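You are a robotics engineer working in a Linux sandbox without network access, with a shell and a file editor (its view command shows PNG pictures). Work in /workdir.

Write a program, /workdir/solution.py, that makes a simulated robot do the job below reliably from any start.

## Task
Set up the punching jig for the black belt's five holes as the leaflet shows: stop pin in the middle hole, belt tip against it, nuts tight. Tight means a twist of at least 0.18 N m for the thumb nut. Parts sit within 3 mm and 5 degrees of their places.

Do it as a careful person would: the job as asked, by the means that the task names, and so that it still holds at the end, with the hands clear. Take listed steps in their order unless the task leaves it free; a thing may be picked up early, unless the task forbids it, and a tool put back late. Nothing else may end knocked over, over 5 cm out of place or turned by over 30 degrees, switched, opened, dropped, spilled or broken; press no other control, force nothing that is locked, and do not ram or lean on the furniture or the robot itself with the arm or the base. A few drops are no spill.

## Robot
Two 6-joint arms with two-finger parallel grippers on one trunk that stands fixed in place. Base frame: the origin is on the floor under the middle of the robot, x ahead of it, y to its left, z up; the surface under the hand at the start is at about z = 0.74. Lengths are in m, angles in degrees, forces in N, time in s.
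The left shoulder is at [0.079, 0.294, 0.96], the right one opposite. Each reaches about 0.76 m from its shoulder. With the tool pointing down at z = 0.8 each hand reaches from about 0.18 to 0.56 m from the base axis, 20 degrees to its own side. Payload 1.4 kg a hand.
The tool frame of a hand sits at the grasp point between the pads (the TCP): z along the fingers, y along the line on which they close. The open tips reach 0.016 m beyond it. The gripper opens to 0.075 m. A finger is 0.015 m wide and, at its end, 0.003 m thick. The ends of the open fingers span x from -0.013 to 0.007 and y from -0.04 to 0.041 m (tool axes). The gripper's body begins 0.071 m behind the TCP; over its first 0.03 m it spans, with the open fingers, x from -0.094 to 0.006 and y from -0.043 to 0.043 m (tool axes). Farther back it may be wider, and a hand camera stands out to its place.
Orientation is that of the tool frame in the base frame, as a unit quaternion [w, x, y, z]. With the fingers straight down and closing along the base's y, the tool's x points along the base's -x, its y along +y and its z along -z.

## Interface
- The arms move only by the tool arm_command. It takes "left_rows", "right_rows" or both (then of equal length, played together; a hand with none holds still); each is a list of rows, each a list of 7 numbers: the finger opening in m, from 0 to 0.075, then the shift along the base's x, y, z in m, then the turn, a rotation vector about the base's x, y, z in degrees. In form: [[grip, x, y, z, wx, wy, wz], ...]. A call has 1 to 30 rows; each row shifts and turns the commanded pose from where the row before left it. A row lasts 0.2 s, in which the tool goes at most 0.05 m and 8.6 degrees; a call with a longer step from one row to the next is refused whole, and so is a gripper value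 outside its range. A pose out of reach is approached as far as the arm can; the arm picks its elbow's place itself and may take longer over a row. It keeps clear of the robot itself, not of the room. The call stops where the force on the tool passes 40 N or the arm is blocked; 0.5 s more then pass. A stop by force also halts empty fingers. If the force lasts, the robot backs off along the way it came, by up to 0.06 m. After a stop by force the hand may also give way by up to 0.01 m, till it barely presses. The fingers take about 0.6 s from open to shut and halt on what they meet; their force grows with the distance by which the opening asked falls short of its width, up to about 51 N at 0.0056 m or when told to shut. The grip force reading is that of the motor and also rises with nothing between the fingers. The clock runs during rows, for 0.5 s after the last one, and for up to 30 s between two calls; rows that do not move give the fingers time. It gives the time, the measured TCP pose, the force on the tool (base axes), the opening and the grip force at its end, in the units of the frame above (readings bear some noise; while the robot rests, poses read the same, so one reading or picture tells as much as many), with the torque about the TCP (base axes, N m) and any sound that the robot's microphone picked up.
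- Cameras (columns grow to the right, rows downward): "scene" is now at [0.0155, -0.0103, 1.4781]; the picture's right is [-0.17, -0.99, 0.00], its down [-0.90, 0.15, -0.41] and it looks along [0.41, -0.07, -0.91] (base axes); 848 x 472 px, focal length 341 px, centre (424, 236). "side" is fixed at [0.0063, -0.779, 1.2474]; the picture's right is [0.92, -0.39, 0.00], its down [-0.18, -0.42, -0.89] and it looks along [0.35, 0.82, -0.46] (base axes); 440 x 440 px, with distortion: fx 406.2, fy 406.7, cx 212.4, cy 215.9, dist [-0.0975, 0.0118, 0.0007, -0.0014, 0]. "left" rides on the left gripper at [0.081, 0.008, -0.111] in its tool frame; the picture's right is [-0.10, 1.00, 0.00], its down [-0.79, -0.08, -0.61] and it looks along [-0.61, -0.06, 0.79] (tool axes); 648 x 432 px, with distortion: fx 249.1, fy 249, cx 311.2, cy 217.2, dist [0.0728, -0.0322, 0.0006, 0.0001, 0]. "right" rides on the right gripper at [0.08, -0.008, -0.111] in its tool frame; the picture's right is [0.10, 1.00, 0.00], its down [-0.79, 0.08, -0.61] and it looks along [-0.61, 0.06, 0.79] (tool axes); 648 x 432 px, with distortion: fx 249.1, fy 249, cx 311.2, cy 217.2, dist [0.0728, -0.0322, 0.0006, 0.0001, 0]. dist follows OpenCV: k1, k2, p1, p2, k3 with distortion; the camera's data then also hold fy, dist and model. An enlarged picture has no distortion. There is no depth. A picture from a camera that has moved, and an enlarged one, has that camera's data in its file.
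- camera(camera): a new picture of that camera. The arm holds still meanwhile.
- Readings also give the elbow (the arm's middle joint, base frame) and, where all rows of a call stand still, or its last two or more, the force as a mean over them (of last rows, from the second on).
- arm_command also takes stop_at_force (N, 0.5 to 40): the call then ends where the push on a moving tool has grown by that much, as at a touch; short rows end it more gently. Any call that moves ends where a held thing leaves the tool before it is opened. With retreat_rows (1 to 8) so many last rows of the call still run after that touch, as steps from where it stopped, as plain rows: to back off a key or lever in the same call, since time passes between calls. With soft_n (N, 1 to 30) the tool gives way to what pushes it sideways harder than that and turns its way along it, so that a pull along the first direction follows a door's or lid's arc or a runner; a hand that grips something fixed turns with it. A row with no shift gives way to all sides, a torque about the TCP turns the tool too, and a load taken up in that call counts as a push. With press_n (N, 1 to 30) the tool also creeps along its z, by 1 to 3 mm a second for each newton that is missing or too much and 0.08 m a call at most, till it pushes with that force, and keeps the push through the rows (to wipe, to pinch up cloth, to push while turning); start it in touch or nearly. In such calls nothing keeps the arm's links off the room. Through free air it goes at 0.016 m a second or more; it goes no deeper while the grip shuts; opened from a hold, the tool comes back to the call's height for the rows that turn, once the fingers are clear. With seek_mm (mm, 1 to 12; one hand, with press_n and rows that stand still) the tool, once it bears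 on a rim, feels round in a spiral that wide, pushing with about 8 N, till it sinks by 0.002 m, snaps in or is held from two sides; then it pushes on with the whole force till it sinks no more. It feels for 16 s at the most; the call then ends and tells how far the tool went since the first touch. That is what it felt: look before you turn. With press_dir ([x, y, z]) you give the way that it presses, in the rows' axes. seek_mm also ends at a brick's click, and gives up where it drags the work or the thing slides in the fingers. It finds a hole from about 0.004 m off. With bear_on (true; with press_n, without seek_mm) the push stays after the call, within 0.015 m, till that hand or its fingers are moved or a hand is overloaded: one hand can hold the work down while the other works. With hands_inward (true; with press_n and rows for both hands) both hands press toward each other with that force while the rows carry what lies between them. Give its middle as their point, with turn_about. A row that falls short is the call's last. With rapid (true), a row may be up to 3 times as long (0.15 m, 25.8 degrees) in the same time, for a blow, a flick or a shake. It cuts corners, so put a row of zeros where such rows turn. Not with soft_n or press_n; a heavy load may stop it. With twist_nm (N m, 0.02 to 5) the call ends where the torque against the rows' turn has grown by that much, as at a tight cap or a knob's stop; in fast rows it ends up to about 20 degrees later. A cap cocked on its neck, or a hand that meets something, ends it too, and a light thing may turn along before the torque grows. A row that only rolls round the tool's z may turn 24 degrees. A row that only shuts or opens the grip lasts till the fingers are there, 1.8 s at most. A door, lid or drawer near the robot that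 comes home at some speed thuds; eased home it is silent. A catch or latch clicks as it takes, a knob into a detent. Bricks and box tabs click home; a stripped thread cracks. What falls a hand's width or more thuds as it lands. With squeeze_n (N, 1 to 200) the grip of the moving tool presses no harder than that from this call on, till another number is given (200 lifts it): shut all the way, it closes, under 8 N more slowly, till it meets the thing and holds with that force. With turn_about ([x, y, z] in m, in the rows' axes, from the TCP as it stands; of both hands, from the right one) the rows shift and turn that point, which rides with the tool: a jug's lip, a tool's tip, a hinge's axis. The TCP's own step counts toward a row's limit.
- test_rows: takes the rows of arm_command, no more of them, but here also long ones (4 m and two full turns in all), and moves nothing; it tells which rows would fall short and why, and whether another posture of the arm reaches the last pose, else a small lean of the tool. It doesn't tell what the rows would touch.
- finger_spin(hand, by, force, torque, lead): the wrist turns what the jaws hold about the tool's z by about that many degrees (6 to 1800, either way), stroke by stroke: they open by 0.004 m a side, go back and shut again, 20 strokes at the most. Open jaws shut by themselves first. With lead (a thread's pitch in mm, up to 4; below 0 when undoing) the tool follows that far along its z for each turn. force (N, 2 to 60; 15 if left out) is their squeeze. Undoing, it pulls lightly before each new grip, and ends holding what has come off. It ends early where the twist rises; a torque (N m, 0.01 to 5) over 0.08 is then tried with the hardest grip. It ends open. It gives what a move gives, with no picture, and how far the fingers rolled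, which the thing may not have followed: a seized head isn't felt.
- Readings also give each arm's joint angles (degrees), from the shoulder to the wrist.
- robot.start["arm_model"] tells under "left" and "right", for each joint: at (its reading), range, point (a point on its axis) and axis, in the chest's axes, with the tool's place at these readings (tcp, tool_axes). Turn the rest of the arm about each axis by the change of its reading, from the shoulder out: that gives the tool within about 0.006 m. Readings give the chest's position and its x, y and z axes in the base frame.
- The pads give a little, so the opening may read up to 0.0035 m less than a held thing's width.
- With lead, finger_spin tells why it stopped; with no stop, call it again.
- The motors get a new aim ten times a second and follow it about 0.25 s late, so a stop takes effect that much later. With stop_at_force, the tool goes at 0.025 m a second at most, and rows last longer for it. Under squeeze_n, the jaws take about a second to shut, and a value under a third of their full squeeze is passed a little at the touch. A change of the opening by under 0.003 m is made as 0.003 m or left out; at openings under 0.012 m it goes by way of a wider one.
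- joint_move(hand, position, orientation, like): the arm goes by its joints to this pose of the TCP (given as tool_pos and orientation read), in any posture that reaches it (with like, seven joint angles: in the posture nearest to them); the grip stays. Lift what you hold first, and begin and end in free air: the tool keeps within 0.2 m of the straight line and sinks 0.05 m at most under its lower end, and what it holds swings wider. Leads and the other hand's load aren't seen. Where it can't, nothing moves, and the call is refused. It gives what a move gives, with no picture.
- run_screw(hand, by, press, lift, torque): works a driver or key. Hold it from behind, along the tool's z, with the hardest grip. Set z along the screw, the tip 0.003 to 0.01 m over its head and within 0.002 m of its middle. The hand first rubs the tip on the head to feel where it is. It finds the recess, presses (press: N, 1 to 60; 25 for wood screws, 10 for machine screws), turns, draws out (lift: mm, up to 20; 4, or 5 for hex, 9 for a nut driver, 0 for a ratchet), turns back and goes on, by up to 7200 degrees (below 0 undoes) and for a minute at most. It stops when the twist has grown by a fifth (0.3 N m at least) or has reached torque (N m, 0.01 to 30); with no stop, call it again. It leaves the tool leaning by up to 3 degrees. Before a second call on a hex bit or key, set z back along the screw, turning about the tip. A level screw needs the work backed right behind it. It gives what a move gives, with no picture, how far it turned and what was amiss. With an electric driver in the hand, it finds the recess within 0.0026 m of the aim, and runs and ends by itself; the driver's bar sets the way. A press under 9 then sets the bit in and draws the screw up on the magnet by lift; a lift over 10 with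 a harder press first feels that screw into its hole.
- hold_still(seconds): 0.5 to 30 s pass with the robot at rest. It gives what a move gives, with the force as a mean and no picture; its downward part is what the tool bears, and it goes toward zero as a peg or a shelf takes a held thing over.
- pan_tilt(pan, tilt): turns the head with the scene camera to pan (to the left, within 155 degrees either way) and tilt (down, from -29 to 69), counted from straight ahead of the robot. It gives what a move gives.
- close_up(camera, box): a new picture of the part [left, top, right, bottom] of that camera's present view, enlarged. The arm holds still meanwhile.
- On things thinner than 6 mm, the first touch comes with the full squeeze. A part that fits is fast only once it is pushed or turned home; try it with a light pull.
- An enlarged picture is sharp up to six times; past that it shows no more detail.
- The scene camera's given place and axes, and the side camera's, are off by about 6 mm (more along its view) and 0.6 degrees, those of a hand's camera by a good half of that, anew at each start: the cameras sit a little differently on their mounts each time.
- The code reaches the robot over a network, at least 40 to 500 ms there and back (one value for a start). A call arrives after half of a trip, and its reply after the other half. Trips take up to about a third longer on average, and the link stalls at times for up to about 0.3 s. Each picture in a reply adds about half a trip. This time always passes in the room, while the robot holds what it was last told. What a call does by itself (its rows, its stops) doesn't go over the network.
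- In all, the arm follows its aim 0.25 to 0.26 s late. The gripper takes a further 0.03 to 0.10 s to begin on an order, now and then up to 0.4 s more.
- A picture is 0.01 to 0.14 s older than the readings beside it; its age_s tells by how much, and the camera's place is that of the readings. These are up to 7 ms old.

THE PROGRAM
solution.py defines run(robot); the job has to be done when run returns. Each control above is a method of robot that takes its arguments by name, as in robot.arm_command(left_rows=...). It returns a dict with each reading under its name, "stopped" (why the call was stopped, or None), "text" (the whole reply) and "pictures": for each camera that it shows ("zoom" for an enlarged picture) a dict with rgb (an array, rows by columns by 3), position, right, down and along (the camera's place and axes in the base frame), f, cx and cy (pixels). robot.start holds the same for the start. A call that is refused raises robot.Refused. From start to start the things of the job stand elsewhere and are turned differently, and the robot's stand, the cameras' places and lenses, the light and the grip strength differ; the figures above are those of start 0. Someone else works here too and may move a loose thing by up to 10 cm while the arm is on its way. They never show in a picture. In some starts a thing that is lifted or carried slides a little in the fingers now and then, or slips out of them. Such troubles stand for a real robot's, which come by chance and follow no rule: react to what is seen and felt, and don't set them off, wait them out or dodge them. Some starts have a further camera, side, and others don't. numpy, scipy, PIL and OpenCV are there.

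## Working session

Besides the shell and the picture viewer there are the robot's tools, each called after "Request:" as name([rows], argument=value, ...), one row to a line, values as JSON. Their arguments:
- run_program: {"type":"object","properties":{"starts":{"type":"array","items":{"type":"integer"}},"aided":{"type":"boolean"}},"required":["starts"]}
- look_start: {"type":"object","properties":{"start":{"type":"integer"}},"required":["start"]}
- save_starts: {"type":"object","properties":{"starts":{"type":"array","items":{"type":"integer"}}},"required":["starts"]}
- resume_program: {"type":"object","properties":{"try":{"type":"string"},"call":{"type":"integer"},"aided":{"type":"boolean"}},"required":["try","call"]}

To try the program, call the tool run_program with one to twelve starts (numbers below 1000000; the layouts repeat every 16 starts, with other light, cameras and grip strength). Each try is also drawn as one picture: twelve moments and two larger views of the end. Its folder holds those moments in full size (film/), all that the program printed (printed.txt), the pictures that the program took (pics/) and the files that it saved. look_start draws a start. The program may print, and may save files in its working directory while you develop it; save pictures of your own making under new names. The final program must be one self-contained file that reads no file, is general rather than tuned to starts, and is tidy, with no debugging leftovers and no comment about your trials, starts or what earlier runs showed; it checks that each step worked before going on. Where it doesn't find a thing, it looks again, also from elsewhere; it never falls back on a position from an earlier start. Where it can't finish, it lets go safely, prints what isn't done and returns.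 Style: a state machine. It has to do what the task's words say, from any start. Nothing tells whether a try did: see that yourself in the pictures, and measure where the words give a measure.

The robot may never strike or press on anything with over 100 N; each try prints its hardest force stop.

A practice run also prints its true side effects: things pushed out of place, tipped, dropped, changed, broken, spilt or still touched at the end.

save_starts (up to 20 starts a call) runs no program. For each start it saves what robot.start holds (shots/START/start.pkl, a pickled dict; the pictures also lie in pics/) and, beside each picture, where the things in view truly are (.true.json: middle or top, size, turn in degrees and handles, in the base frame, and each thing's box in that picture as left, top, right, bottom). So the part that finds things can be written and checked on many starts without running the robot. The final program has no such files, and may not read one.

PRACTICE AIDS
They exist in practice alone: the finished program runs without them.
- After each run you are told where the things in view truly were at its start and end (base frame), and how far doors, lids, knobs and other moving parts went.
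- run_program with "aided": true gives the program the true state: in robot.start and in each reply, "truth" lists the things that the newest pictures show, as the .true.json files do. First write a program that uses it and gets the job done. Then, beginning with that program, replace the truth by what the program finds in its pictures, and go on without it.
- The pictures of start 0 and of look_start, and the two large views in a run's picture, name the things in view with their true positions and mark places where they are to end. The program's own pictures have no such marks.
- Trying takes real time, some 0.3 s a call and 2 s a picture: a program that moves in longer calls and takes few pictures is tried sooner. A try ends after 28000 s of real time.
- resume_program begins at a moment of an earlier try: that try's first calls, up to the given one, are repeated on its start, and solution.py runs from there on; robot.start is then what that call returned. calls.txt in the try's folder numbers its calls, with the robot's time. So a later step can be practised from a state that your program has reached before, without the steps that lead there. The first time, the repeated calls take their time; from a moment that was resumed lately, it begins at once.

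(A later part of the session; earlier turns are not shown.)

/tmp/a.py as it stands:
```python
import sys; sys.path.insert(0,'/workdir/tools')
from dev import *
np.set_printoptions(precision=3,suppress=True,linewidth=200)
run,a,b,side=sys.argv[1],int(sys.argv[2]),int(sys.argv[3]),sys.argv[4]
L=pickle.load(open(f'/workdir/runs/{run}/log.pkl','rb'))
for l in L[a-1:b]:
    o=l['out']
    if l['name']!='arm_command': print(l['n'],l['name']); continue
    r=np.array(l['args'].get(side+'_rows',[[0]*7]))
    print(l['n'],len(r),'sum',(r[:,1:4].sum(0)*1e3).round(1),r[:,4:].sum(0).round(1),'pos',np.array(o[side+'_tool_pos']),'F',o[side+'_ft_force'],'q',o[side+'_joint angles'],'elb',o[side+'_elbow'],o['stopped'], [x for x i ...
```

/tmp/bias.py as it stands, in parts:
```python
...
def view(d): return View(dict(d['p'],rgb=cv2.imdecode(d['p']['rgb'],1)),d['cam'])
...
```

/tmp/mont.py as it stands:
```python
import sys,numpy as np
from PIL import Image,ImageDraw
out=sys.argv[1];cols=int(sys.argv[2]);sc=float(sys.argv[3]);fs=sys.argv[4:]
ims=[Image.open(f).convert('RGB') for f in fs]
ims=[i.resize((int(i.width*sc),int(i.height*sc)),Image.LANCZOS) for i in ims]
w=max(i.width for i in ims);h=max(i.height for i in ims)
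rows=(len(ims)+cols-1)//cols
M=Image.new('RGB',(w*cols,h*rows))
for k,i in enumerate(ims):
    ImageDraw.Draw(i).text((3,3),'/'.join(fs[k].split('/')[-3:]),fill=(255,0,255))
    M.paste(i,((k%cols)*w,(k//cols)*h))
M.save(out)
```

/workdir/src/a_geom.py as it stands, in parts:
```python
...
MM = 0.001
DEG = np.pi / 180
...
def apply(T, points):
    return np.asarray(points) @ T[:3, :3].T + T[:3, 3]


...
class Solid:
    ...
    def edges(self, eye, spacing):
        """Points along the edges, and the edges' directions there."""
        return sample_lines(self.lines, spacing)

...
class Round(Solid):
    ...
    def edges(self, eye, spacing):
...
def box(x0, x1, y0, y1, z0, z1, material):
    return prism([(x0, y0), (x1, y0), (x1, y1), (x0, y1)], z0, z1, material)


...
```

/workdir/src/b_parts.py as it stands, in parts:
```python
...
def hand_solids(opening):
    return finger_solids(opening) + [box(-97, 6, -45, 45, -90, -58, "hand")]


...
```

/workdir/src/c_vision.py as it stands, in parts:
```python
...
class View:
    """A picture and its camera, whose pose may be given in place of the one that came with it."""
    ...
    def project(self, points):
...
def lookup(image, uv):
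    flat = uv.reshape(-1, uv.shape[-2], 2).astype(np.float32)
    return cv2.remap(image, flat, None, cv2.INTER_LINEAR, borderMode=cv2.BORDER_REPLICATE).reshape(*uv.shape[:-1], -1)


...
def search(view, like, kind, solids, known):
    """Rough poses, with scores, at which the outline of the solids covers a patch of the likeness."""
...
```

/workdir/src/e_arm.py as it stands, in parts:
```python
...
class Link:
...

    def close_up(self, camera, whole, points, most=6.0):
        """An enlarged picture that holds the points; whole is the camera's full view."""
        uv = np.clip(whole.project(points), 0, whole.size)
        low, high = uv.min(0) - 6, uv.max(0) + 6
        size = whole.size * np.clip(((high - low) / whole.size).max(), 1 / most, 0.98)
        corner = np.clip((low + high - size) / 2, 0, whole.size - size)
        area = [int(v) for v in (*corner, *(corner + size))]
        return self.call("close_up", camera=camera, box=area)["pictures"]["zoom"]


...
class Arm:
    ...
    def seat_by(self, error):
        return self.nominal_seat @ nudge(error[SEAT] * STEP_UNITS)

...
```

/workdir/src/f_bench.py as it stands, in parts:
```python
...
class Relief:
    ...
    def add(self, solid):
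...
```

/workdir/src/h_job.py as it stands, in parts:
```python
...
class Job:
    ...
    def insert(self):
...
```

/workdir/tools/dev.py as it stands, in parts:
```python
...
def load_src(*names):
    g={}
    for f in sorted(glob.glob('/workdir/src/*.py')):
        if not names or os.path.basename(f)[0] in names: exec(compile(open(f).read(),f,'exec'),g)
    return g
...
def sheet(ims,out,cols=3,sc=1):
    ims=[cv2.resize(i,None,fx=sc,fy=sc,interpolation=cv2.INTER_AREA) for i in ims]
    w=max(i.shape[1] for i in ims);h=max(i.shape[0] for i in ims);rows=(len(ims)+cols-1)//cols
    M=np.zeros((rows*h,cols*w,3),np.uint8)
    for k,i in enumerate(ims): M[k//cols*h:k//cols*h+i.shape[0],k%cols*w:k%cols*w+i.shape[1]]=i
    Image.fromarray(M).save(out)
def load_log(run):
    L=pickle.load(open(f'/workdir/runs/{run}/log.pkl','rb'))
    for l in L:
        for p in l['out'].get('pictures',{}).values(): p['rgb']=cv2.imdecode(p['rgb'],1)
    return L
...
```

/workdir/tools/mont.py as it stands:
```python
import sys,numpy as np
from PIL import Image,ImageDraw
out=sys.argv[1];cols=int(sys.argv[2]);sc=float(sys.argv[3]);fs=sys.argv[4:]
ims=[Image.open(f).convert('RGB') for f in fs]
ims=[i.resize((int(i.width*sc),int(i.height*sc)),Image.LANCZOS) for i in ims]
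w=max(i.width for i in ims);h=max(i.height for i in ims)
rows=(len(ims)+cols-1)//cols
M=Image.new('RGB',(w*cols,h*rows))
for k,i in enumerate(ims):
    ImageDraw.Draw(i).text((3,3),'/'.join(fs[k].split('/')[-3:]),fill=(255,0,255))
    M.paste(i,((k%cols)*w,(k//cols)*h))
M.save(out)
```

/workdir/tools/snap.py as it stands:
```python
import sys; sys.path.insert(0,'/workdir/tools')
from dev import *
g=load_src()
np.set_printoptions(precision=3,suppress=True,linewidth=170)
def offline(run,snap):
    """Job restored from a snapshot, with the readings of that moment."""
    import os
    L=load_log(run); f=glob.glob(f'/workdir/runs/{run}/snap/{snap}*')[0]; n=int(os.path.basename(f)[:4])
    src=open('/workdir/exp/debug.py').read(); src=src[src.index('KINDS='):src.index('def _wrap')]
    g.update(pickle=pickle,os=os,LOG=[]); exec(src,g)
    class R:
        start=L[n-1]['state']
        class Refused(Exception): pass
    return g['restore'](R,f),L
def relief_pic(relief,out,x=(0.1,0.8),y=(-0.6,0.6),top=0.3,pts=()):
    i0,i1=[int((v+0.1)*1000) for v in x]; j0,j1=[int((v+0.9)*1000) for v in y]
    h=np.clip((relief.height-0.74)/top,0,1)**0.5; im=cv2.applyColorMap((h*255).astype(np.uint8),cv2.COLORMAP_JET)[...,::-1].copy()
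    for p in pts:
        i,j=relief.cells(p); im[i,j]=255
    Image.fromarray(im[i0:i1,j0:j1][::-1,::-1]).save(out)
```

```bash
cd /workdir; grep -n -E "==|TROUBLE|plan |grip|H nut|lower" runs/032_start180/debug.txt | awk -F: '$1>395' | cut -c1-170 | head -120
```

```text
398:391   fit 184 H nut q0.89 239 [-0.01 -0.   -0.01  0.02  0.01  0.  ]
399:391 == insert thumb nut t=610
407:398   lower -> -1.1 off [ 0.29  0.07 -0.47]
408:398 == start_thread thumb nut t=620
416:406 == release thumb nut t=631
417:409 == check thumb nut t=636
419:411   fit 186 H nut q0.69 272 [ 0.24 -0.28 -0.15 -0.21 -0.19 -0.  ]
421:411 == plan thumb nut t=636
422:411 == reach_nut thumb nut t=636
432:427   lower -> 0.2 off [ 0.32 -0.13  0.16]
434:427 == stroke thumb nut t=678
435:429    grip 0.0245 57.5 None Tz 0.0
436:429 == regrip thumb nut t=686
438:432 == stroke thumb nut t=696
439:434    grip 0.0243 58.1 None Tz 0.04
440:434 == regrip thumb nut t=703
442:437 == stroke thumb nut t=712
443:439    grip 0.0243 58.1 None Tz 0.07
444:439 == regrip thumb nut t=720
446:442 == stroke thumb nut t=729
447:444    grip 0.0243 57.8 None Tz 0.01
448:444 == regrip thumb nut t=737
449:447   fit 188 H nut q0.76 253 [-0.36  0.41  0.2  -0.62  0.58 -0.  ]
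451:448 == stroke thumb nut t=746
452:450    grip 0.0243 57.6 None Tz 0.02
453:450 == regrip thumb nut t=754
455:452 == stroke thumb nut t=762
456:454    grip 0.0243 58.1 None Tz 0.04
457:454 == regrip thumb nut t=769
459:456 == stroke thumb nut t=777
460:458    grip 0.0243 58.2 None Tz 0.04
461:458 == regrip thumb nut t=785
463:461 == stroke thumb nut t=794
464:463    grip 0.0243 57.5 None Tz 0.03
465:463 == regrip thumb nut t=801
466:466   fit 189 H nut q0.73 258 [-0.13 -0.13 -0.06 -0.36  0.67  0.  ]
468:467 == stroke thumb nut t=811
469:469    grip 0.0243 57.7 None Tz 0.06
470:469 == regrip thumb nut t=819
472:471 == stroke thumb nut t=826
473:473    grip 0.0243 58.0 None Tz 0.01
474:473 == regrip thumb nut t=834
476:475 == stroke thumb nut t=842
477:477    grip 0.0243 57.8 None Tz 0.02
478:477 == regrip thumb nut t=849
480:480 == stroke thumb nut t=858
481:482    grip 0.0243 57.7 None Tz 0.03
482:482 == regrip thumb nut t=866
483:485   fit 190 H nut q0.73 258 [ 0.21 -0.07  0.17 -0.63  0.61  0.01]
485:486 == stroke thumb nut t=876
486:488    grip 0.0243 58.0 None Tz 0.08
487:488 == regrip thumb nut t=883
489:491 == stroke thumb nut t=893
490:493    grip 0.0243 58.3 None Tz 0.06
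491:493 == regrip thumb nut t=900
493:496 == stroke thumb nut t=909
494:498    grip 0.0243 57.7 stopped in row 11 (left hand): the torque grew by the amount asked; the commanded pose is now the measured one Tz -0.06
495:498 == tighten thumb nut t=914
507:513   fit 192 H nut q0.73 281 [ 0.26 -0.31 -0.31  0.05  0.58 -0.  ]
509:513 == survey thumb nut t=932
524:527 == plan thumb nut t=944
525:527 == scout thumb nut t=944
527:531   fit 206 H nut q0.77 172 [-0.41  1.32 -0.84 -0.2   0.1  -0.02]
529:531 == plan thumb nut t=959
530:532    plan right tilt -35 pinch [0. 0. 3.] open 0.04 final True [ 25.  41. 124.  43.  22. -34.] [ 58.  34. 115.  28. -35.  94.]
531:532 == plan thumb nut t=959
532:533    plan right tilt -30 pinch [0.  0.  4.5] open 0.04 final True [ 37.  42. 117.  49.  11. -20.] [ 56.  32. 115.  30. -30.  96.]
533:533 == plan thumb nut t=959
534:535    plan right tilt -30 pinch [0. 0. 6.] open 0.04 final True [ 32.  39. 122.  45.  15. -28.] [ 56.  32. 115.  30. -30.  96.]
535:535 == approach thumb nut t=959
537:538   fit 207 H nut q0.63 238 [ 0.66  4.04 -0.11 -0.03  0.01  0.  ]
539:541   fit 208 H nut q0.47 260 [-0.1   0.55  0.94  0.02 -0.03 -0.  ]
541:543 == grasp thumb nut t=993
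546:547   lower -> -0.8 off [-0.24  0.47 -0.79]
547:549    TROUBLE the right arm was stopped: stopped in row 7 (right hand): the held thing left the tool; the commanded pose is now the measured one
548:549 == recover thumb nut t=1001
549:552 == survey thumb nut t=1006
568:566 == plan thumb nut t=1014
569:566 == scout thumb nut t=1014
571:570   fit 224 H nut q0.65 185 [-1.19  2.77 -3.94 -0.25  0.05 -0.01]
573:570 == plan thumb nut t=1030
574:572    plan right tilt -30 pinch [0. 0. 3.] open 0.04 final True [ 38.  42. 116.  46.  18. -34.] [ 56.  33. 115.  30. -30.  96.]
575:572 == approach thumb nut t=1030
577:575   fit 225 H nut q0.51 234 [-0.43  3.17 -2.82 -0.03 -0.    0.  ]
579:578   fit 226 H nut q0.47 259 [ 0.62  0.89 -1.04 -0.1   0.02  0.  ]
581:581 == grasp thumb nut t=1052
587:586   lower -> 2.8 off [-0.23  0.1   3.05]
588:589   fit 227 H nut q0.50 220 [-0.5   0.24 -1.91 -0.02  1.    0.01]
589:589    grip 0.0245 58.3 None Tz 0.01
590:589 == carry thumb nut t=1062
592:591 == align thumb nut t=1071
594:593   fit 229 H nut q0.72 340 [ 0.17  0.06 -0.16 -0.32 -0.6   0.  ]
597:597   fit 231 H nut q0.70 338 [ 0.01 -0.01 -0.06 -0.01 -0.03  0.  ]
598:597 == insert thumb nut t=1075
605:603   lower -> -3.5 off [ 0.29  0.47 -3.51]
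606:603 == start_thread thumb nut t=1084
613:610    TROUBLE the thumb nut does not catch the thread
614:610 == recover thumb nut t=1094
615:610 == carry thumb nut t=1094
617:612 == align thumb nut t=1097
619:614   fit 233 H nut q0.67 341 [-0.02  0.01 -0.05  0.02  0.02 -0.  ]
622:619   fit 235 H nut q0.68 338 [ 0.01  0.01 -0.04  0.   -0.   -0.  ]
623:619 == insert thumb nut t=1103
631:626   lower -> -4.4 off [ 0.46 -0.5  -4.4 ]
632:626 == start_thread thumb nut t=1113
639:633    TROUBLE the thumb nut does not catch the thread
640:633 == recover thumb nut t=1123
641:633 == carry thumb nut t=1123
643:635 == align thumb nut t=1126
645:637   fit 237 H nut q0.62 341 [ 0.01  0.    0.1  -0.01 -0.02  0.  ]
648:641   fit 239 H nut q0.68 338 [-0.01  0.01 -0.08 -0.   -0.02  0.  ]
649:641 == insert thumb nut t=1130
656:647   lower -> -3.5 off [ 0.34  0.99 -3.47]
657:647 == start_thread thumb nut t=1139
664:654    TROUBLE the thumb nut does not catch the thread
665:654 == recover thumb nut t=1149
666:654 == carry thumb nut t=1149
668:657 == insert thumb nut t=1158
682:670   lower -> 0.5 off [-2.04 -0.14  0.9 ]
683:670 == release thumb nut t=1174
```

View /workdir/runs/032_start180/film.png

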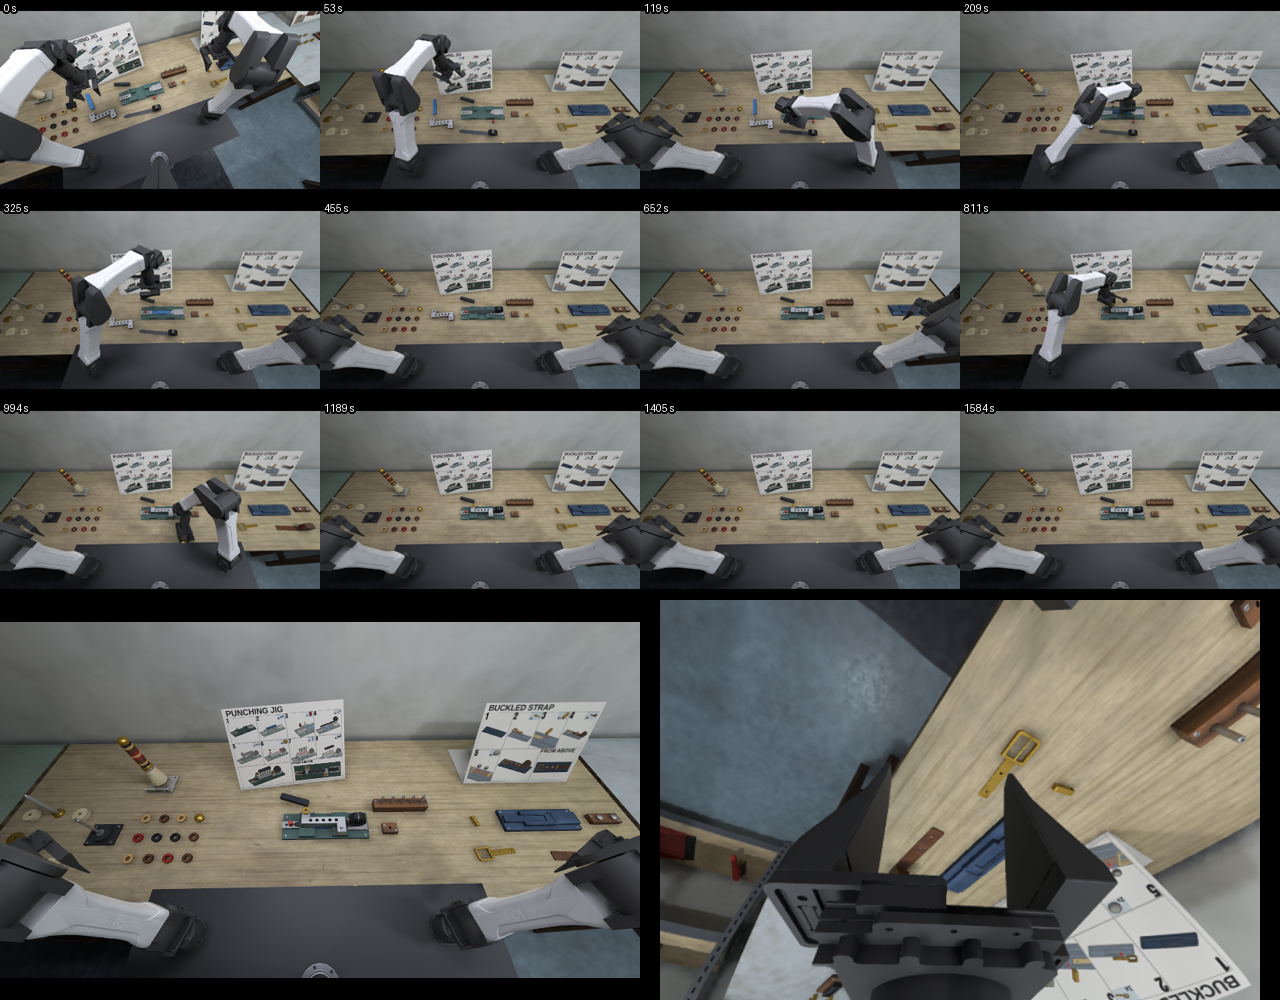

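```bash
cd /workdir && d=runs/032_start180/fits; python tools/mont.py /tmp/m.png 3 0.7 $d/207_nut.jpg $d/208_nut.jpg $d/224_nut.jpg $d/225_nut.jpg $d/226_nut.jpg $d/227_nut.jpg; grep -n -E "==|TROUBLE|plan |grip|H nut|lower" runs/032_start180/debug.txt | awk -F: '$1>683' | cut -c1-150 | grep -E "TROUBLE|plan |fit|lower" | head -70; python /tmp/a.py 032_start180 547 552 right | cut -c1-160
```

```text
687:678 == plan thumb nut t=1189
688:680    plan right tilt -30 pinch [0. 0. 3.] open 0.04 final True [ 38.  43. 115.  46.  18. -34.] [ 56.  40. 102.  44. -30.  79.]
691:683   fit 242 H nut q0.54 235 [-2.46 -0.87 -3.1  -0.01 -0.01  0.  ]
693:687   fit 243 H nut q0.46 259 [ 0.03  0.69 -0.44 -0.02  0.    0.  ]
702:693   lower -> 2.5 off [-1.06 -0.58  2.77]
703:696   fit 244 H nut q0.40 212 [-0.22  0.19 -2.03 -0.02  0.45  0.01]
709:700   fit 246 H nut q0.72 344 [ 0.28 -0.49 -2.29 -1.43 -1.47  0.01]
712:705   fit 248 H nut q0.71 339 [ 0.01  0.01 -0.05 -0.03 -0.03 -0.  ]
720:711   lower -> -4.3 off [-0.33 -0.37 -4.26]
727:717    TROUBLE the thumb nut does not catch the thread
733:722   fit 250 H nut q0.73 342 [ 0.06 -0.07  0.13 -0.75 -0.79  0.  ]
736:725   fit 252 H nut q0.70 344 [-0.02 -0.   -0.01  0.07  0.08  0.  ]
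744:731   lower -> -3.4 off [-0.03 -0.33 -3.44]
752:738    TROUBLE the thumb nut does not catch the thread
758:743   fit 254 H nut q0.70 346 [-0.09  0.08 -0.2   0.73  0.77  0.  ]
761:748   fit 256 H nut q0.72 340 [ 0.03 -0.01  0.03 -0.09 -0.1  -0.  ]
764:752   fit 258 H nut q0.71 339 [ 0.   -0.01  0.02 -0.07 -0.08 -0.  ]
773:759   lower -> -4.4 off [-0.33 -0.02 -4.44]
780:765    TROUBLE the thumb nut does not catch the thread
799:782   lower -> -0.6 off [-3.06  0.02  0.01]
804:790 == plan thumb nut t=1352
805:791    plan right tilt -35 pinch [0. 0. 3.] open 0.04 final True [ 42.  50. 105.  57.  15. -23.] [ 57.  42. 100.  45. -34.  76.]
806:791 == plan thumb nut t=1352
807:793    plan right tilt -30 pinch [0.  0.  4.5] open 0.04 final True [ 38.  42. 116.  46.  18. -35.] [ 56.  40. 102.  44. -30.  79.]
810:796   fit 261 H nut q0.56 236 [-3.44 -0.67 -3.14 -0.02 -0.01  0.  ]
812:799   fit 262 H nut q0.47 230 [-0.3   0.53 -0.68 -0.05  0.03  0.  ]
821:806   lower -> 1.2 off [-0.96  0.2   1.16]
822:808    TROUBLE the right arm was stopped: stopped in row 7 (right hand): the held thing left the tool; the commanded pose is now the measured one
843:826 == plan thumb nut t=1404
846:830   fit 278 H nut q0.64 193 [-1.09  1.25 -3.6  -0.22  0.07 -0.  ]
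848:830 == plan thumb nut t=1421
849:831    plan right tilt -35 pinch [0. 0. 3.] open 0.04 final True [ 47.  52. 101.  61.  10. -14.] [ 57.  42. 100.  45. -34.  76.]
850:831 == plan thumb nut t=1421
851:832    plan right tilt -35 pinch [0. 0. 3.] open 0.04 final True [ 27.  38. 129.  33.  29. -51.] [ 57.  42. 100.  45. -34.  76.]
852:832 == plan thumb nut t=1421
853:833    plan right tilt -30 pinch [0.  0.  4.5] open 0.04 final True [ 33.  38. 124.  39.  22. -44.] [ 56.  40. 102.  44. -30.  79.]
854:833 == plan thumb nut t=1421
855:835    plan right tilt -30 pinch [4.5 0.  4.5] open 0.04 final True [ 42.  45. 109.  52.  13. -24.] [ 56.  40. 101.  45. -29.  78.]
858:838   fit 279 H nut q0.63 221 [-0.67  2.66 -2.81  0.   -0.01  0.  ]
860:841   fit 280 H nut q0.48 262 [ 0.1   0.96 -0.91 -0.05  0.03  0.  ]
870:850   lower -> 1.0 off [-1.25 -1.    1.65]
871:853   fit 281 H nut q0.48 221 [ 0.45  0.32  0.17 -0.03  0.07 -0.01]
877:857   fit 283 H nut q0.69 346 [ 0.22 -0.08 -0.28 -0.72 -0.75  0.  ]
880:862   fit 285 H nut q0.70 344 [-0.02  0.01 -0.16 -0.   -0.01 -0.  ]
889:869   lower -> -4.3 off [ 0.28 -0.34 -4.34]
897:876    TROUBLE the thumb nut does not catch the thread
903:880   fit 287 H nut q0.68 347 [ 0.04 -0.04  0.08 -0.38 -0.39  0.  ]
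906:886   fit 289 H nut q0.69 344 [-0.01  0.03 -0.11  0.01  0.02  0.  ]
909:889   fit 291 H nut q0.68 344 [-0.01 -0.01 -0.05  0.02  0.02 -0.  ]
918:896   lower -> -4.0 off [ 0.38 -0.36 -4.02]
926:903    TROUBLE the thumb nut does not catch the thread
945:920   lower -> 0.3 off [-3.14 -0.86  0.87]
950:928 == plan thumb nut t=1582
951:928    plan right tilt -30 pinch [4.5 0.  4.5] open 0.04 final False [ 42.  45. 109.  52.  13. -24.] [ 43.  46. 109.  52.  13. -24.]
547 2 sum [ 0.1 -0.2 -1.5] [ 0. -0.  0.] pos [ 0.181 -0.147  0.765] F [-0.8, -0.5, 0.4] q [31.9, 39.8, 0.0, 121.9, 45.8, 73.6, 27.0] elb [0.2201, -0.2001, 1.163
548 2 sum [0. 0. 0.] [0. 0. 0.] pos [ 0.181 -0.147  0.765] F [0.4, 0.3, -0.2] q [31.8, 39.7, 0.0, 121.9, 45.8, 73.6, 27.0] elb [0.2201, -0.2001, 1.163] None []
549 7 sum [12.9  0.  40.3] [ 0.1 -0.  -0. ] pos [ 0.193 -0.147  0.805] F [-2.8, -0.8, 1.3] q [30.6, 34.0, 0.0, 118.5, 55.2, 74.1, 26.0] elb [0.204, -0.2151, 1.1
550 2 sum [0. 0. 0.] [0. 0. 0.] pos [ 0.193 -0.146  0.805] F [0.2, -0.6, 0.3] q [30.6, 34.0, 0.0, 118.5, 55.1, 74.1, 26.0] elb [0.204, -0.2151, 1.179] None []
551 6 sum [ 0.2  0.1 40.2] [ 0. -0. -0.] pos [ 0.194 -0.146  0.845] F [1.1, 0.5, -1.0] q [30.7, 27.7, 0.0, 116.7, 63.1, 74.1, 25.9] elb [0.1828, -0.227, 1.1938]
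552 2 sum [0. 0. 0.] [0. 0. 0.] pos [ 0.194 -0.146  0.845] F [1.0, 0.1, -2.2] q [30.7, 27.7, 0.0, 116.7, 63.1, 74.1, 25.9] elb [0.1828, -0.227, 1.1938] None []
```

View /tmp/m.png

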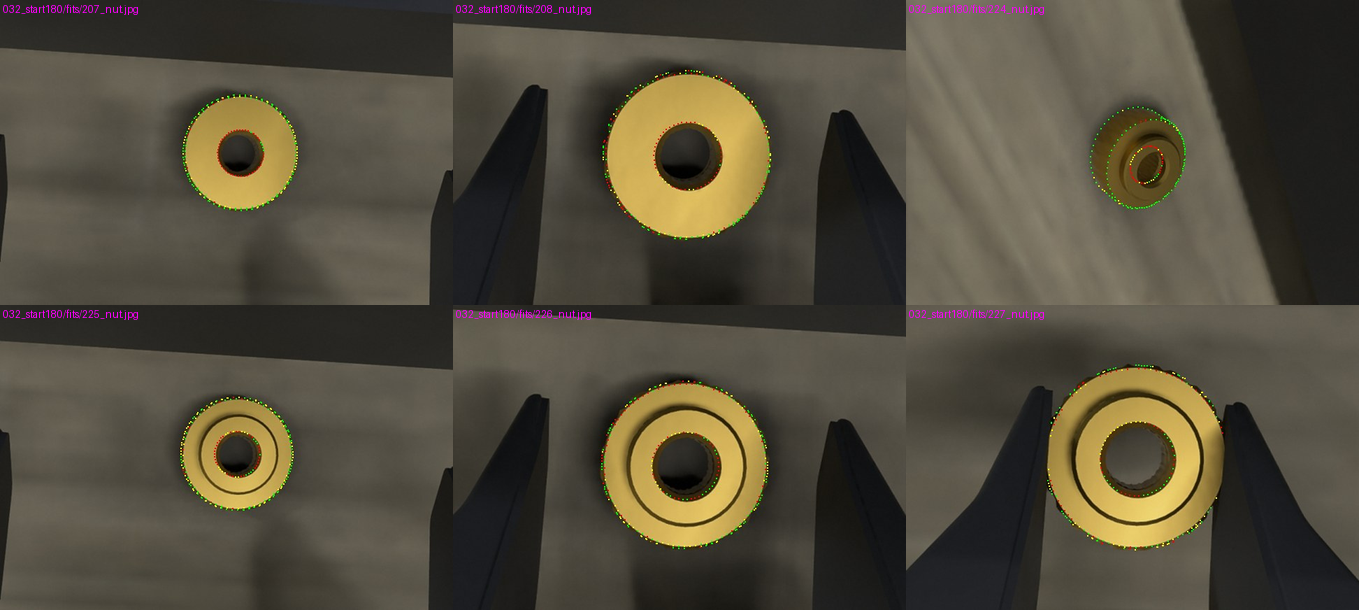

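```bash
cd /workdir; grep -n -E "==|TROUBLE|plan |grip|H punch|lower|guesses" runs/032_start175/debug.txt | grep -A45 -m1 "left the tool" | cut -c1-200; grep -l "punch" runs/0*/printed.txt; grep -h "punch" runs/0*/printed.txt | sort | uniq -c; for f in runs/0[23]*/debug.txt; do grep -B1 "left the tool" $f | grep -E "==|lower" | cut -c1-60 | sed "s|^|$f |"; done
```

```text
641:724    TROUBLE the right arm was stopped: stopped in row 11 (right hand): the held thing left the tool; the commanded pose is now the measured one
642:724 == recover punch t=1274
643:727 == survey punch t=1278
648:735   guesses punch ['0.70@0.569,-0.327', '0.70@0.496,-0.051'] -> None
653:736   guesses punch ['0.62@0.235,-0.011', '0.61@0.235,-0.011', '0.60@0.235,-0.011', '0.60@0.235,-0.011', '0.41@0.589,-0.335'] -> [ 0.24 -0.01  0.75]
654:736 == plan punch t=1288
655:738    plan left tilt 60 pinch [-5.  0. 24.] open 0.017 final True [-37.  32. 136.   2. -28. 110.] [-26.  50.  83.  10. -51. -46.]
656:738 == approach punch t=1288
658:741   fit 154 H punch q0.36 123 [-1.65 -0.14  0.26 -0.01  0.    1.77]
659:741    TROUBLE the punch is not where it was
660:741 == recover punch t=1301
661:744 == survey punch t=1306
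666:751   guesses punch ['0.70@0.237,-0.010', '0.70@0.496,-0.051'] -> None
669:752   guesses punch ['0.24@0.163,0.661', '0.24@0.162,0.662'] -> None
676:753   guesses punch ['0.24@0.176,0.576', '0.24@0.176,0.575', '0.23@0.204,0.689', '0.23@0.203,0.686', '0.21@0.193,0.641'] -> None
677:753 == plan punch t=1315
678:753 == scout punch t=1315
680:757   fit 166 H punch q0.24 65 [-1.67  1.24  0.08  0.05 -0.01  0.14]
681:758   fit 167 H punch q0.27 108 [-3.57  2.14 -0.54 -0.3   0.08 -0.06]
682:759   fit 168 H punch q0.26 83 [-4.33  1.44 -0.68 -0.26  0.07  3.88]
683:759   fit 169 H punch q0.20 100 [-4.09 -0.52 -1.37 -0.13  0.04  0.73]
684:760   fit 170 H punch q0.23 65 [ 2.81 -4.7  -1.09 -0.01 -0.01 -1.29]
685:761   fit 171 H punch q0.09 141 [-2.85 -6.05 -1.35 -0.   -0.05 -0.16]
686:762   fit 172 H punch q0.21 67 [ 4.64 -6.96 -1.4  -0.05 -0.03 -1.25]
687:763   fit 173 H punch q0.18 79 [-0.99 -6.46 -1.09 -0.   -0.01 -0.17]
688:764   fit 174 H punch q0.14 101 [ 3.46 -0.27  0.37  0.13  0.04 -4.81]
689:764   fit 175 H punch q0.08 142 [ 2.91  0.35  0.7   0.12  0.03 -4.78]
690:764   guesses punch ['0.43@0.725,0.573', '0.42@0.727,0.578', '0.38@0.503,0.476', '0.38@0.504,0.480', '0.37@0.623,0.362'] -> None
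693:770   fit 176 H punch q0.17 92 [ 2.65 -0.38  1.44  0.07  0.02 -5.53]
694:770   fit 177 H punch q0.10 129 [ 1.13 -2.28  1.62  0.1   0.03 -5.46]
695:771   fit 178 H punch q0.51 68 [-3.64 -6.49 -0.67 -0.   -0.05 -2.04]
696:771   fit 179 H punch q0.42 101 [-2.66 -7.14 -0.24  0.   -0.1  -0.44]
697:771   guesses punch ['0.44@0.682,-0.472', '0.43@0.684,-0.476', '0.22@0.483,0.074', '0.21@0.484,0.074'] -> None
700:777   fit 180 H punch q0.54 66 [ 1.03  2.96  1.26  0.03 -0.02  0.1 ]
701:777   fit 181 H punch q0.27 86 [ 1.63  3.93  1.74  0.02 -0.01  0.09]
702:778   fit 182 H punch q0.63 71 [ 6.99  1.81  1.4  -0.01  0.    0.34]
703:778   fit 183 H punch q0.44 163 [ 6.92  1.6   1.64  0.05 -0.    0.52]
704:779   fit 184 H punch q0.33 48 [-6.99 -1.2  -2.74  0.    0.15  0.02]
705:779   guesses punch ['0.45@0.575,-0.045', '0.44@0.576,-0.043', '0.21@0.439,-0.201', '0.21@0.438,-0.199', '0.20@0.580,-0.108'] -> None
707:781   guesses punch [] -> None
709:785   guesses punch [] -> None
712:792   fit 185 H punch q0.21 133 [ 0.47 -1.9   0.83 -0.06 -0.03 -0.38]
713:792   fit 186 H punch q0.29 74 [-6.2  -5.18 -0.4   0.03  0.02 -0.33]
714:792   guesses punch ['0.58@0.574,0.025', '0.58@0.575,0.022'] -> None
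716:796   fit 187 H punch q0.20 154 [-0.45 -0.84  0.35 -0.07  0.02  4.44]
717:796   fit 188 H punch q0.17 219 [-1.14 -3.23  1.41 -0.07  0.02  4.44]
runs/017_start10/printed.txt
runs/017_start13/printed.txt
runs/017_start15/printed.txt
runs/017_start3/printed.txt
runs/017_start4/printed.txt
runs/017_start6/printed.txt
runs/017_start7/printed.txt
runs/018_start6/printed.txt
runs/019_start6/printed.txt
runs/021_start104/printed.txt
runs/021_start106/printed.txt
runs/027_start116/printed.txt
runs/027_start122/printed.txt
runs/027_start125/printed.txt
runs/027_start126/printed.txt
runs/028_start132/printed.txt
runs/028_start148/printed.txt
runs/032_start175/printed.txt
runs/032_start180/printed.txt
      2 approach: the punch is not where it was
     89 not done: placing the punch
      9 plan: no way was found to take the punch to its place
      1 scout: the punch is not to be seen
runs/021_start101/debug.txt 186   lower -> -0.6 off [-0.46  0.15 -0.57]
runs/021_start102/debug.txt 296   lower -> -0.9 off [-0.1   0.03 -0.93]
runs/028_start130/debug.txt 230 == carry guide t=355
runs/028_start130/debug.txt 266   lower -> -1.2 off [ 0.4  -0.08 -1.23]
runs/028_start130/debug.txt 497 == carry thumb nut t=877
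runs/028_start138/debug.txt 137 == carry stop pin t=206
runs/028_start140/debug.txt 491 == carry thumb nut t=802
runs/032_start163/debug.txt 244 == carry guide t=346
runs/032_start166/debug.txt 301   lower -> -0.1 off [ 0.47  0.49 -0.09]
runs/032_start175/debug.txt 721 == carry punch t=1261
runs/032_start180/debug.txt 547   lower -> -0.8 off [-0.24  0.47 -0.79]
runs/032_start180/debug.txt 806   lower -> 1.2 off [-0.96  0.2   1.16]
```

View /workdir/runs/032_start175/film.png

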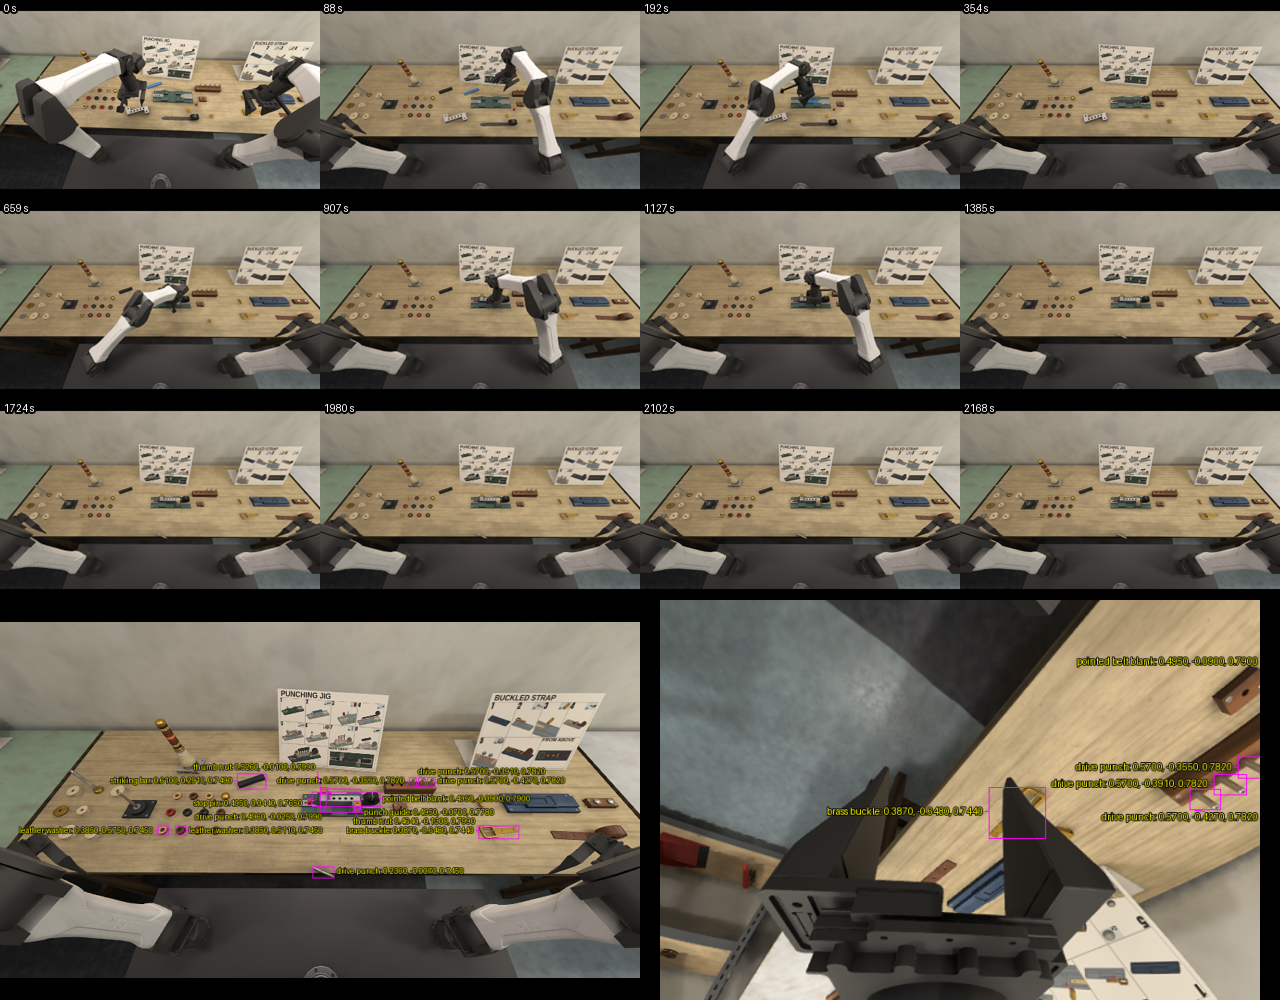

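```bash
cd /workdir && d=runs/032_start175/fits; ls $d | grep -E "^1(4[89]|5[0-9])"; python tools/mont.py /tmp/m.png 2 1 $d/154_punch.jpg $(ls $d/15[0-3]_punch.jpg | tail -1) $(ls $d/15[5-9]_punch.jpg | head -2); sed -n 644,668p runs/032_start175/debug.txt | cut -c1-150
```

```text
148_punch.jpg
149_punch.jpg
150_punch.jpg
151_punch.jpg
152_punch.jpg
153_punch.jpg
154_punch.jpg
156_punch.jpg
157_punch.jpg
158_punch.jpg
159_punch.jpg
730   settle 0 calls, left [-1.01 -0.43 -0.24 -0.3   0.06  0.17]
733   fit 147 S bar q0.00 0 [0. 0. 0. 0. 0. 0.]
734   fit 148 S punch q0.17 72 [-5.3  -0.06 -1.02  0.01 -0.1  -0.  ]
735   fit 149 S punch q0.11 73 [-0.9  -0.59 -0.15 -0.   -0.01 -0.  ]
735   guesses punch ['0.70@0.569,-0.327', '0.70@0.496,-0.051'] -> None
736   fit 150 S punch q0.51 77 [ 1.6  -0.07  0.59  0.84 -0.23 -4.04]
736   fit 151 S punch q0.49 77 [ 1.69 -0.28  0.64  1.18 -0.33 -3.94]
736   fit 152 S punch q0.58 68 [ 2.03  0.62  0.44  0.41 -0.1  -4.22]
736   fit 153 S punch q0.56 68 [ 1.91  0.32  0.57  0.48 -0.13 -4.48]
736   guesses punch ['0.62@0.235,-0.011', '0.61@0.235,-0.011', '0.60@0.235,-0.011', '0.60@0.235,-0.011', '0.41@0.589,-0.335'] -> [ 0.24 -0.01  0.75]
736 == plan punch t=1288
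738    plan left tilt 60 pinch [-5.  0. 24.] open 0.017 final True [-37.  32. 136.   2. -28. 110.] [-26.  50.  83.  10. -51. -46.]
738 == approach punch t=1288
740   settle 1 calls, left [ 0.13 -0.46 -0.72 -0.09  0.1  -0.06]
741   fit 154 H punch q0.36 123 [-1.65 -0.14  0.26 -0.01  0.    1.77]
741    TROUBLE the punch is not where it was
741 == recover punch t=1301
744 == survey punch t=1306
746   settle 0 calls, left [-0.93 -1.14 -0.8  -0.02  0.16 -0.19]
749   fit 155 S bar q0.00 0 [0. 0. 0. 0. 0. 0.]
750   fit 156 S punch q0.12 73 [-1.07 -0.82 -0.17 -0.01 -0.02 -0.  ]
751   fit 157 S punch q0.51 68 [-0.18 -0.73 -0.04  0.   -0.   -1.41]
751   guesses punch ['0.70@0.237,-0.010', '0.70@0.496,-0.051'] -> None
752   fit 158 S punch q0.34 86 [ 4.2  -3.51 -2.    2.43 -0.65  0.7 ]
752   fit 159 S punch q0.33 111 [ 6.36 -0.85  0.53  1.81 -0.49  1.17]
```

View /tmp/m.png

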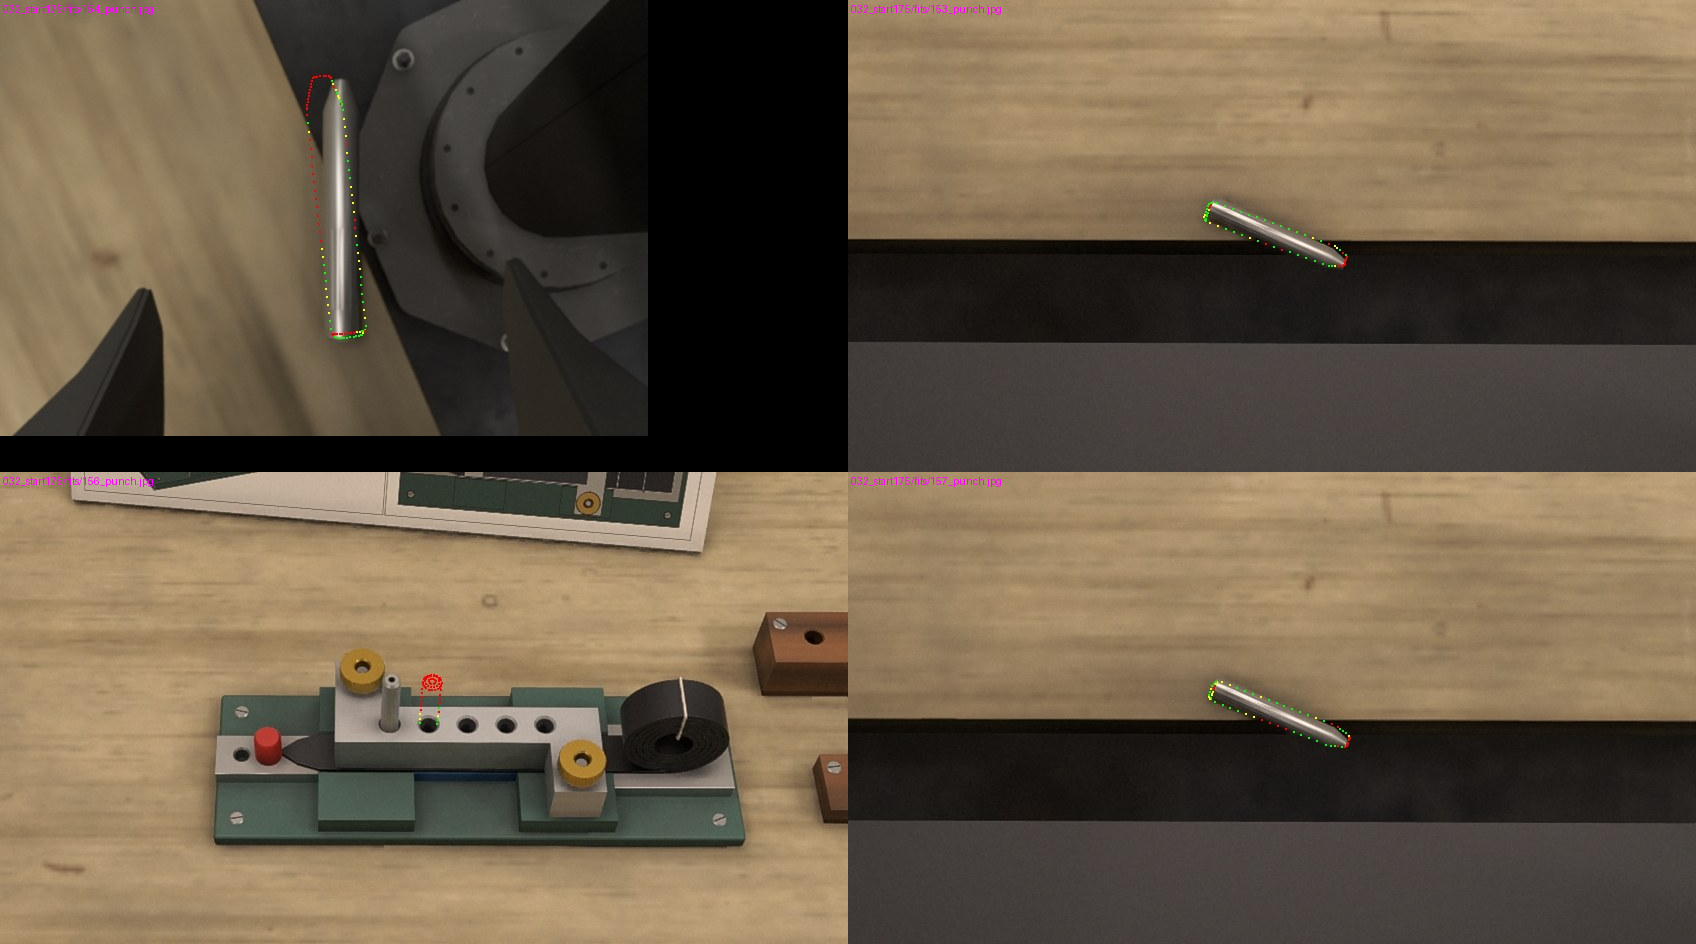

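```bash
cd /workdir && cat > /tmp/q6.py <<'E'
import sys,re,time,json; sys.path.insert(0,'/workdir/tools')
from dev import *
g=load_src(); globals().update(g)
def stat(view,T):
    a,r=np.meshgrid(np.arange(0,360,8)*DEG,np.arange(6.75,11.3,0.25)*MM,indexing='ij')
    p=T[:3,3]+np.dstack([r*np.cos(a),r*np.sin(a),0*r+7*MM])
    prof=lookup(cv2.GaussianBlur(view.tone,(0,0),0.8),view.project(p))[...,0]
    s=np.abs(prof[:,2:]-prof[:,:-2]).max(1)
    return np.median(s)
for d in sorted(glob.glob('/workdir/runs/032_*')+glob.glob('/workdir/runs/028_*')):
    run=os.path.basename(d); F=pickle.load(open(d+'/fits.pkl','rb')); L=pickle.load(open(d+'/log.pkl','rb'))
    ap=set(); st=''
    for l in open(d+'/debug.txt'):
        if '==' in l: st=l.split()[2]
        m=re.search(r'fit (\d+) H nut',l)
        if m and st=='approach': ap.add(int(m[1]))
    out=[]
    for f in F:
        if f['n'] in ap and f['fit'][2]>0.3 and abs(f['fit'][0][2,2])>0.9:
            c,cam=f['cams'][0]; p=dict(L[c-1]['out']['pictures']['zoom']); p['rgb']=cv2.imdecode(p['rgb'],1)
            out.append('%.2f'%stat(View(p,cam),f['fit'][0]))
    print(run,' '.join(out))
E
python /tmp/q6.py
cat > /tmp/q2.py <<'E'
import sys; sys.path.insert(0,'/workdir/tools')
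from snap import *
globals().update(g)
j,L=offline('028_start132','0568_recover'); left,right=j.arms
L2=load_log('029_start132'); 
ims=[]
def show(v,T,arm,crop,sc):
    im=cv2.resize(np.clip((v.rgb/255.)**0.6*255,0,255).astype(np.uint8),None,fx=sc,fy=sc,interpolation=cv2.INTER_CUBIC)
    def draw(P,c):
        for u in v.project(P): cv2.circle(im,tuple(((u+.5)*sc).astype(int).tolist()),1,c,-1)
    C=T@arm.seat_by(arm.error)
    draw(apply(C,box(-12,12,-12,12,-26,-2,'hand').edges(None,0.001)[0]),(255,0,0))
    draw(apply(C,[(0,0,0)]),(255,255,0))
    draw(apply(T,box(60, 108, -28, 28, -142, -98,'hand').edges(None,0.003)[0]),(0,255,255))
    draw(apply(T,box(-15, 75, -16, 16, -135, -108,'hand').edges(None,0.003)[0]),(0,0,255))
    for s in hand_solids(arm.opening): draw(apply(T,s.edges(None,0.003)[0]),(0,255,0))
    u=(v.project(apply(T,[(40,0,-90)])[0]*0+apply(T,np.array([[0.04,0,-0.09]]))[0])*sc).astype(int)
    ims.append(im[max(u[1]-crop,0):u[1]+crop,max(u[0]-crop,0):u[0]+crop])
l=[l for l in L2 if l['name']=='close_up'][0]; j.link.readings=l['state']
show(View(l['out']['pictures']['zoom'],left.camera),right.tool,right,300,2)
l=[l for l in L2 if l['name']=='close_up'][1]; j.link.readings=l['state']
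show(View(l['out']['pictures']['zoom']),left.tool,left,300,2)
l=L2[-1]; show(View(l['out']['pictures']['side']),left.tool,left,300,6)
sheet(ims,'/tmp/m.png',3)
E
python /tmp/q2.py
```

```text
028_start128 0.04 0.05 0.03 0.05
028_start130 0.05 0.07 0.06 0.09 0.11
028_start131 0.03 0.08 0.05 0.08
028_start132 0.02 0.04 0.02 0.02 0.02 0.02 0.02 0.03 0.02 0.03 0.02 0.02 0.02 0.02 0.02 0.02 0.02 0.02
028_start133 0.03 0.05 0.03 0.04
028_start137 0.04 0.05 0.05 0.08
028_start138 0.03 0.05 0.01 0.02
028_start140 0.04 0.05 0.07 0.04 0.08 0.06 0.06
028_start142 0.05 0.08 0.02 0.02
028_start148 0.05 0.06 0.03 0.03 0.03 0.03 0.03 0.03 0.03 0.03 0.03 0.03 0.03 0.03 0.03 0.03 0.03 0.03
032_start160 0.03 0.03 0.03 0.04
032_start161 0.01 0.01 0.03 0.04
032_start163 0.04 0.08 0.05 0.08
032_start164 0.03 0.04 0.02 0.02
032_start166 0.04 0.06 0.03 0.06
032_start167 0.01 0.02 0.03 0.04
032_start168 0.02 0.02 0.02 0.04 0.06
032_start170 0.03 0.04 0.01 0.02
032_start171 0.02 0.02 0.02 0.04
032_start173 0.03 0.05 0.05 0.08
032_start175 0.01 0.02 0.03 0.04
032_start180 0.01 0.02 0.01 0.02 1.01 1.22 1.07 1.24 1.05 1.22 0.87 1.11
```

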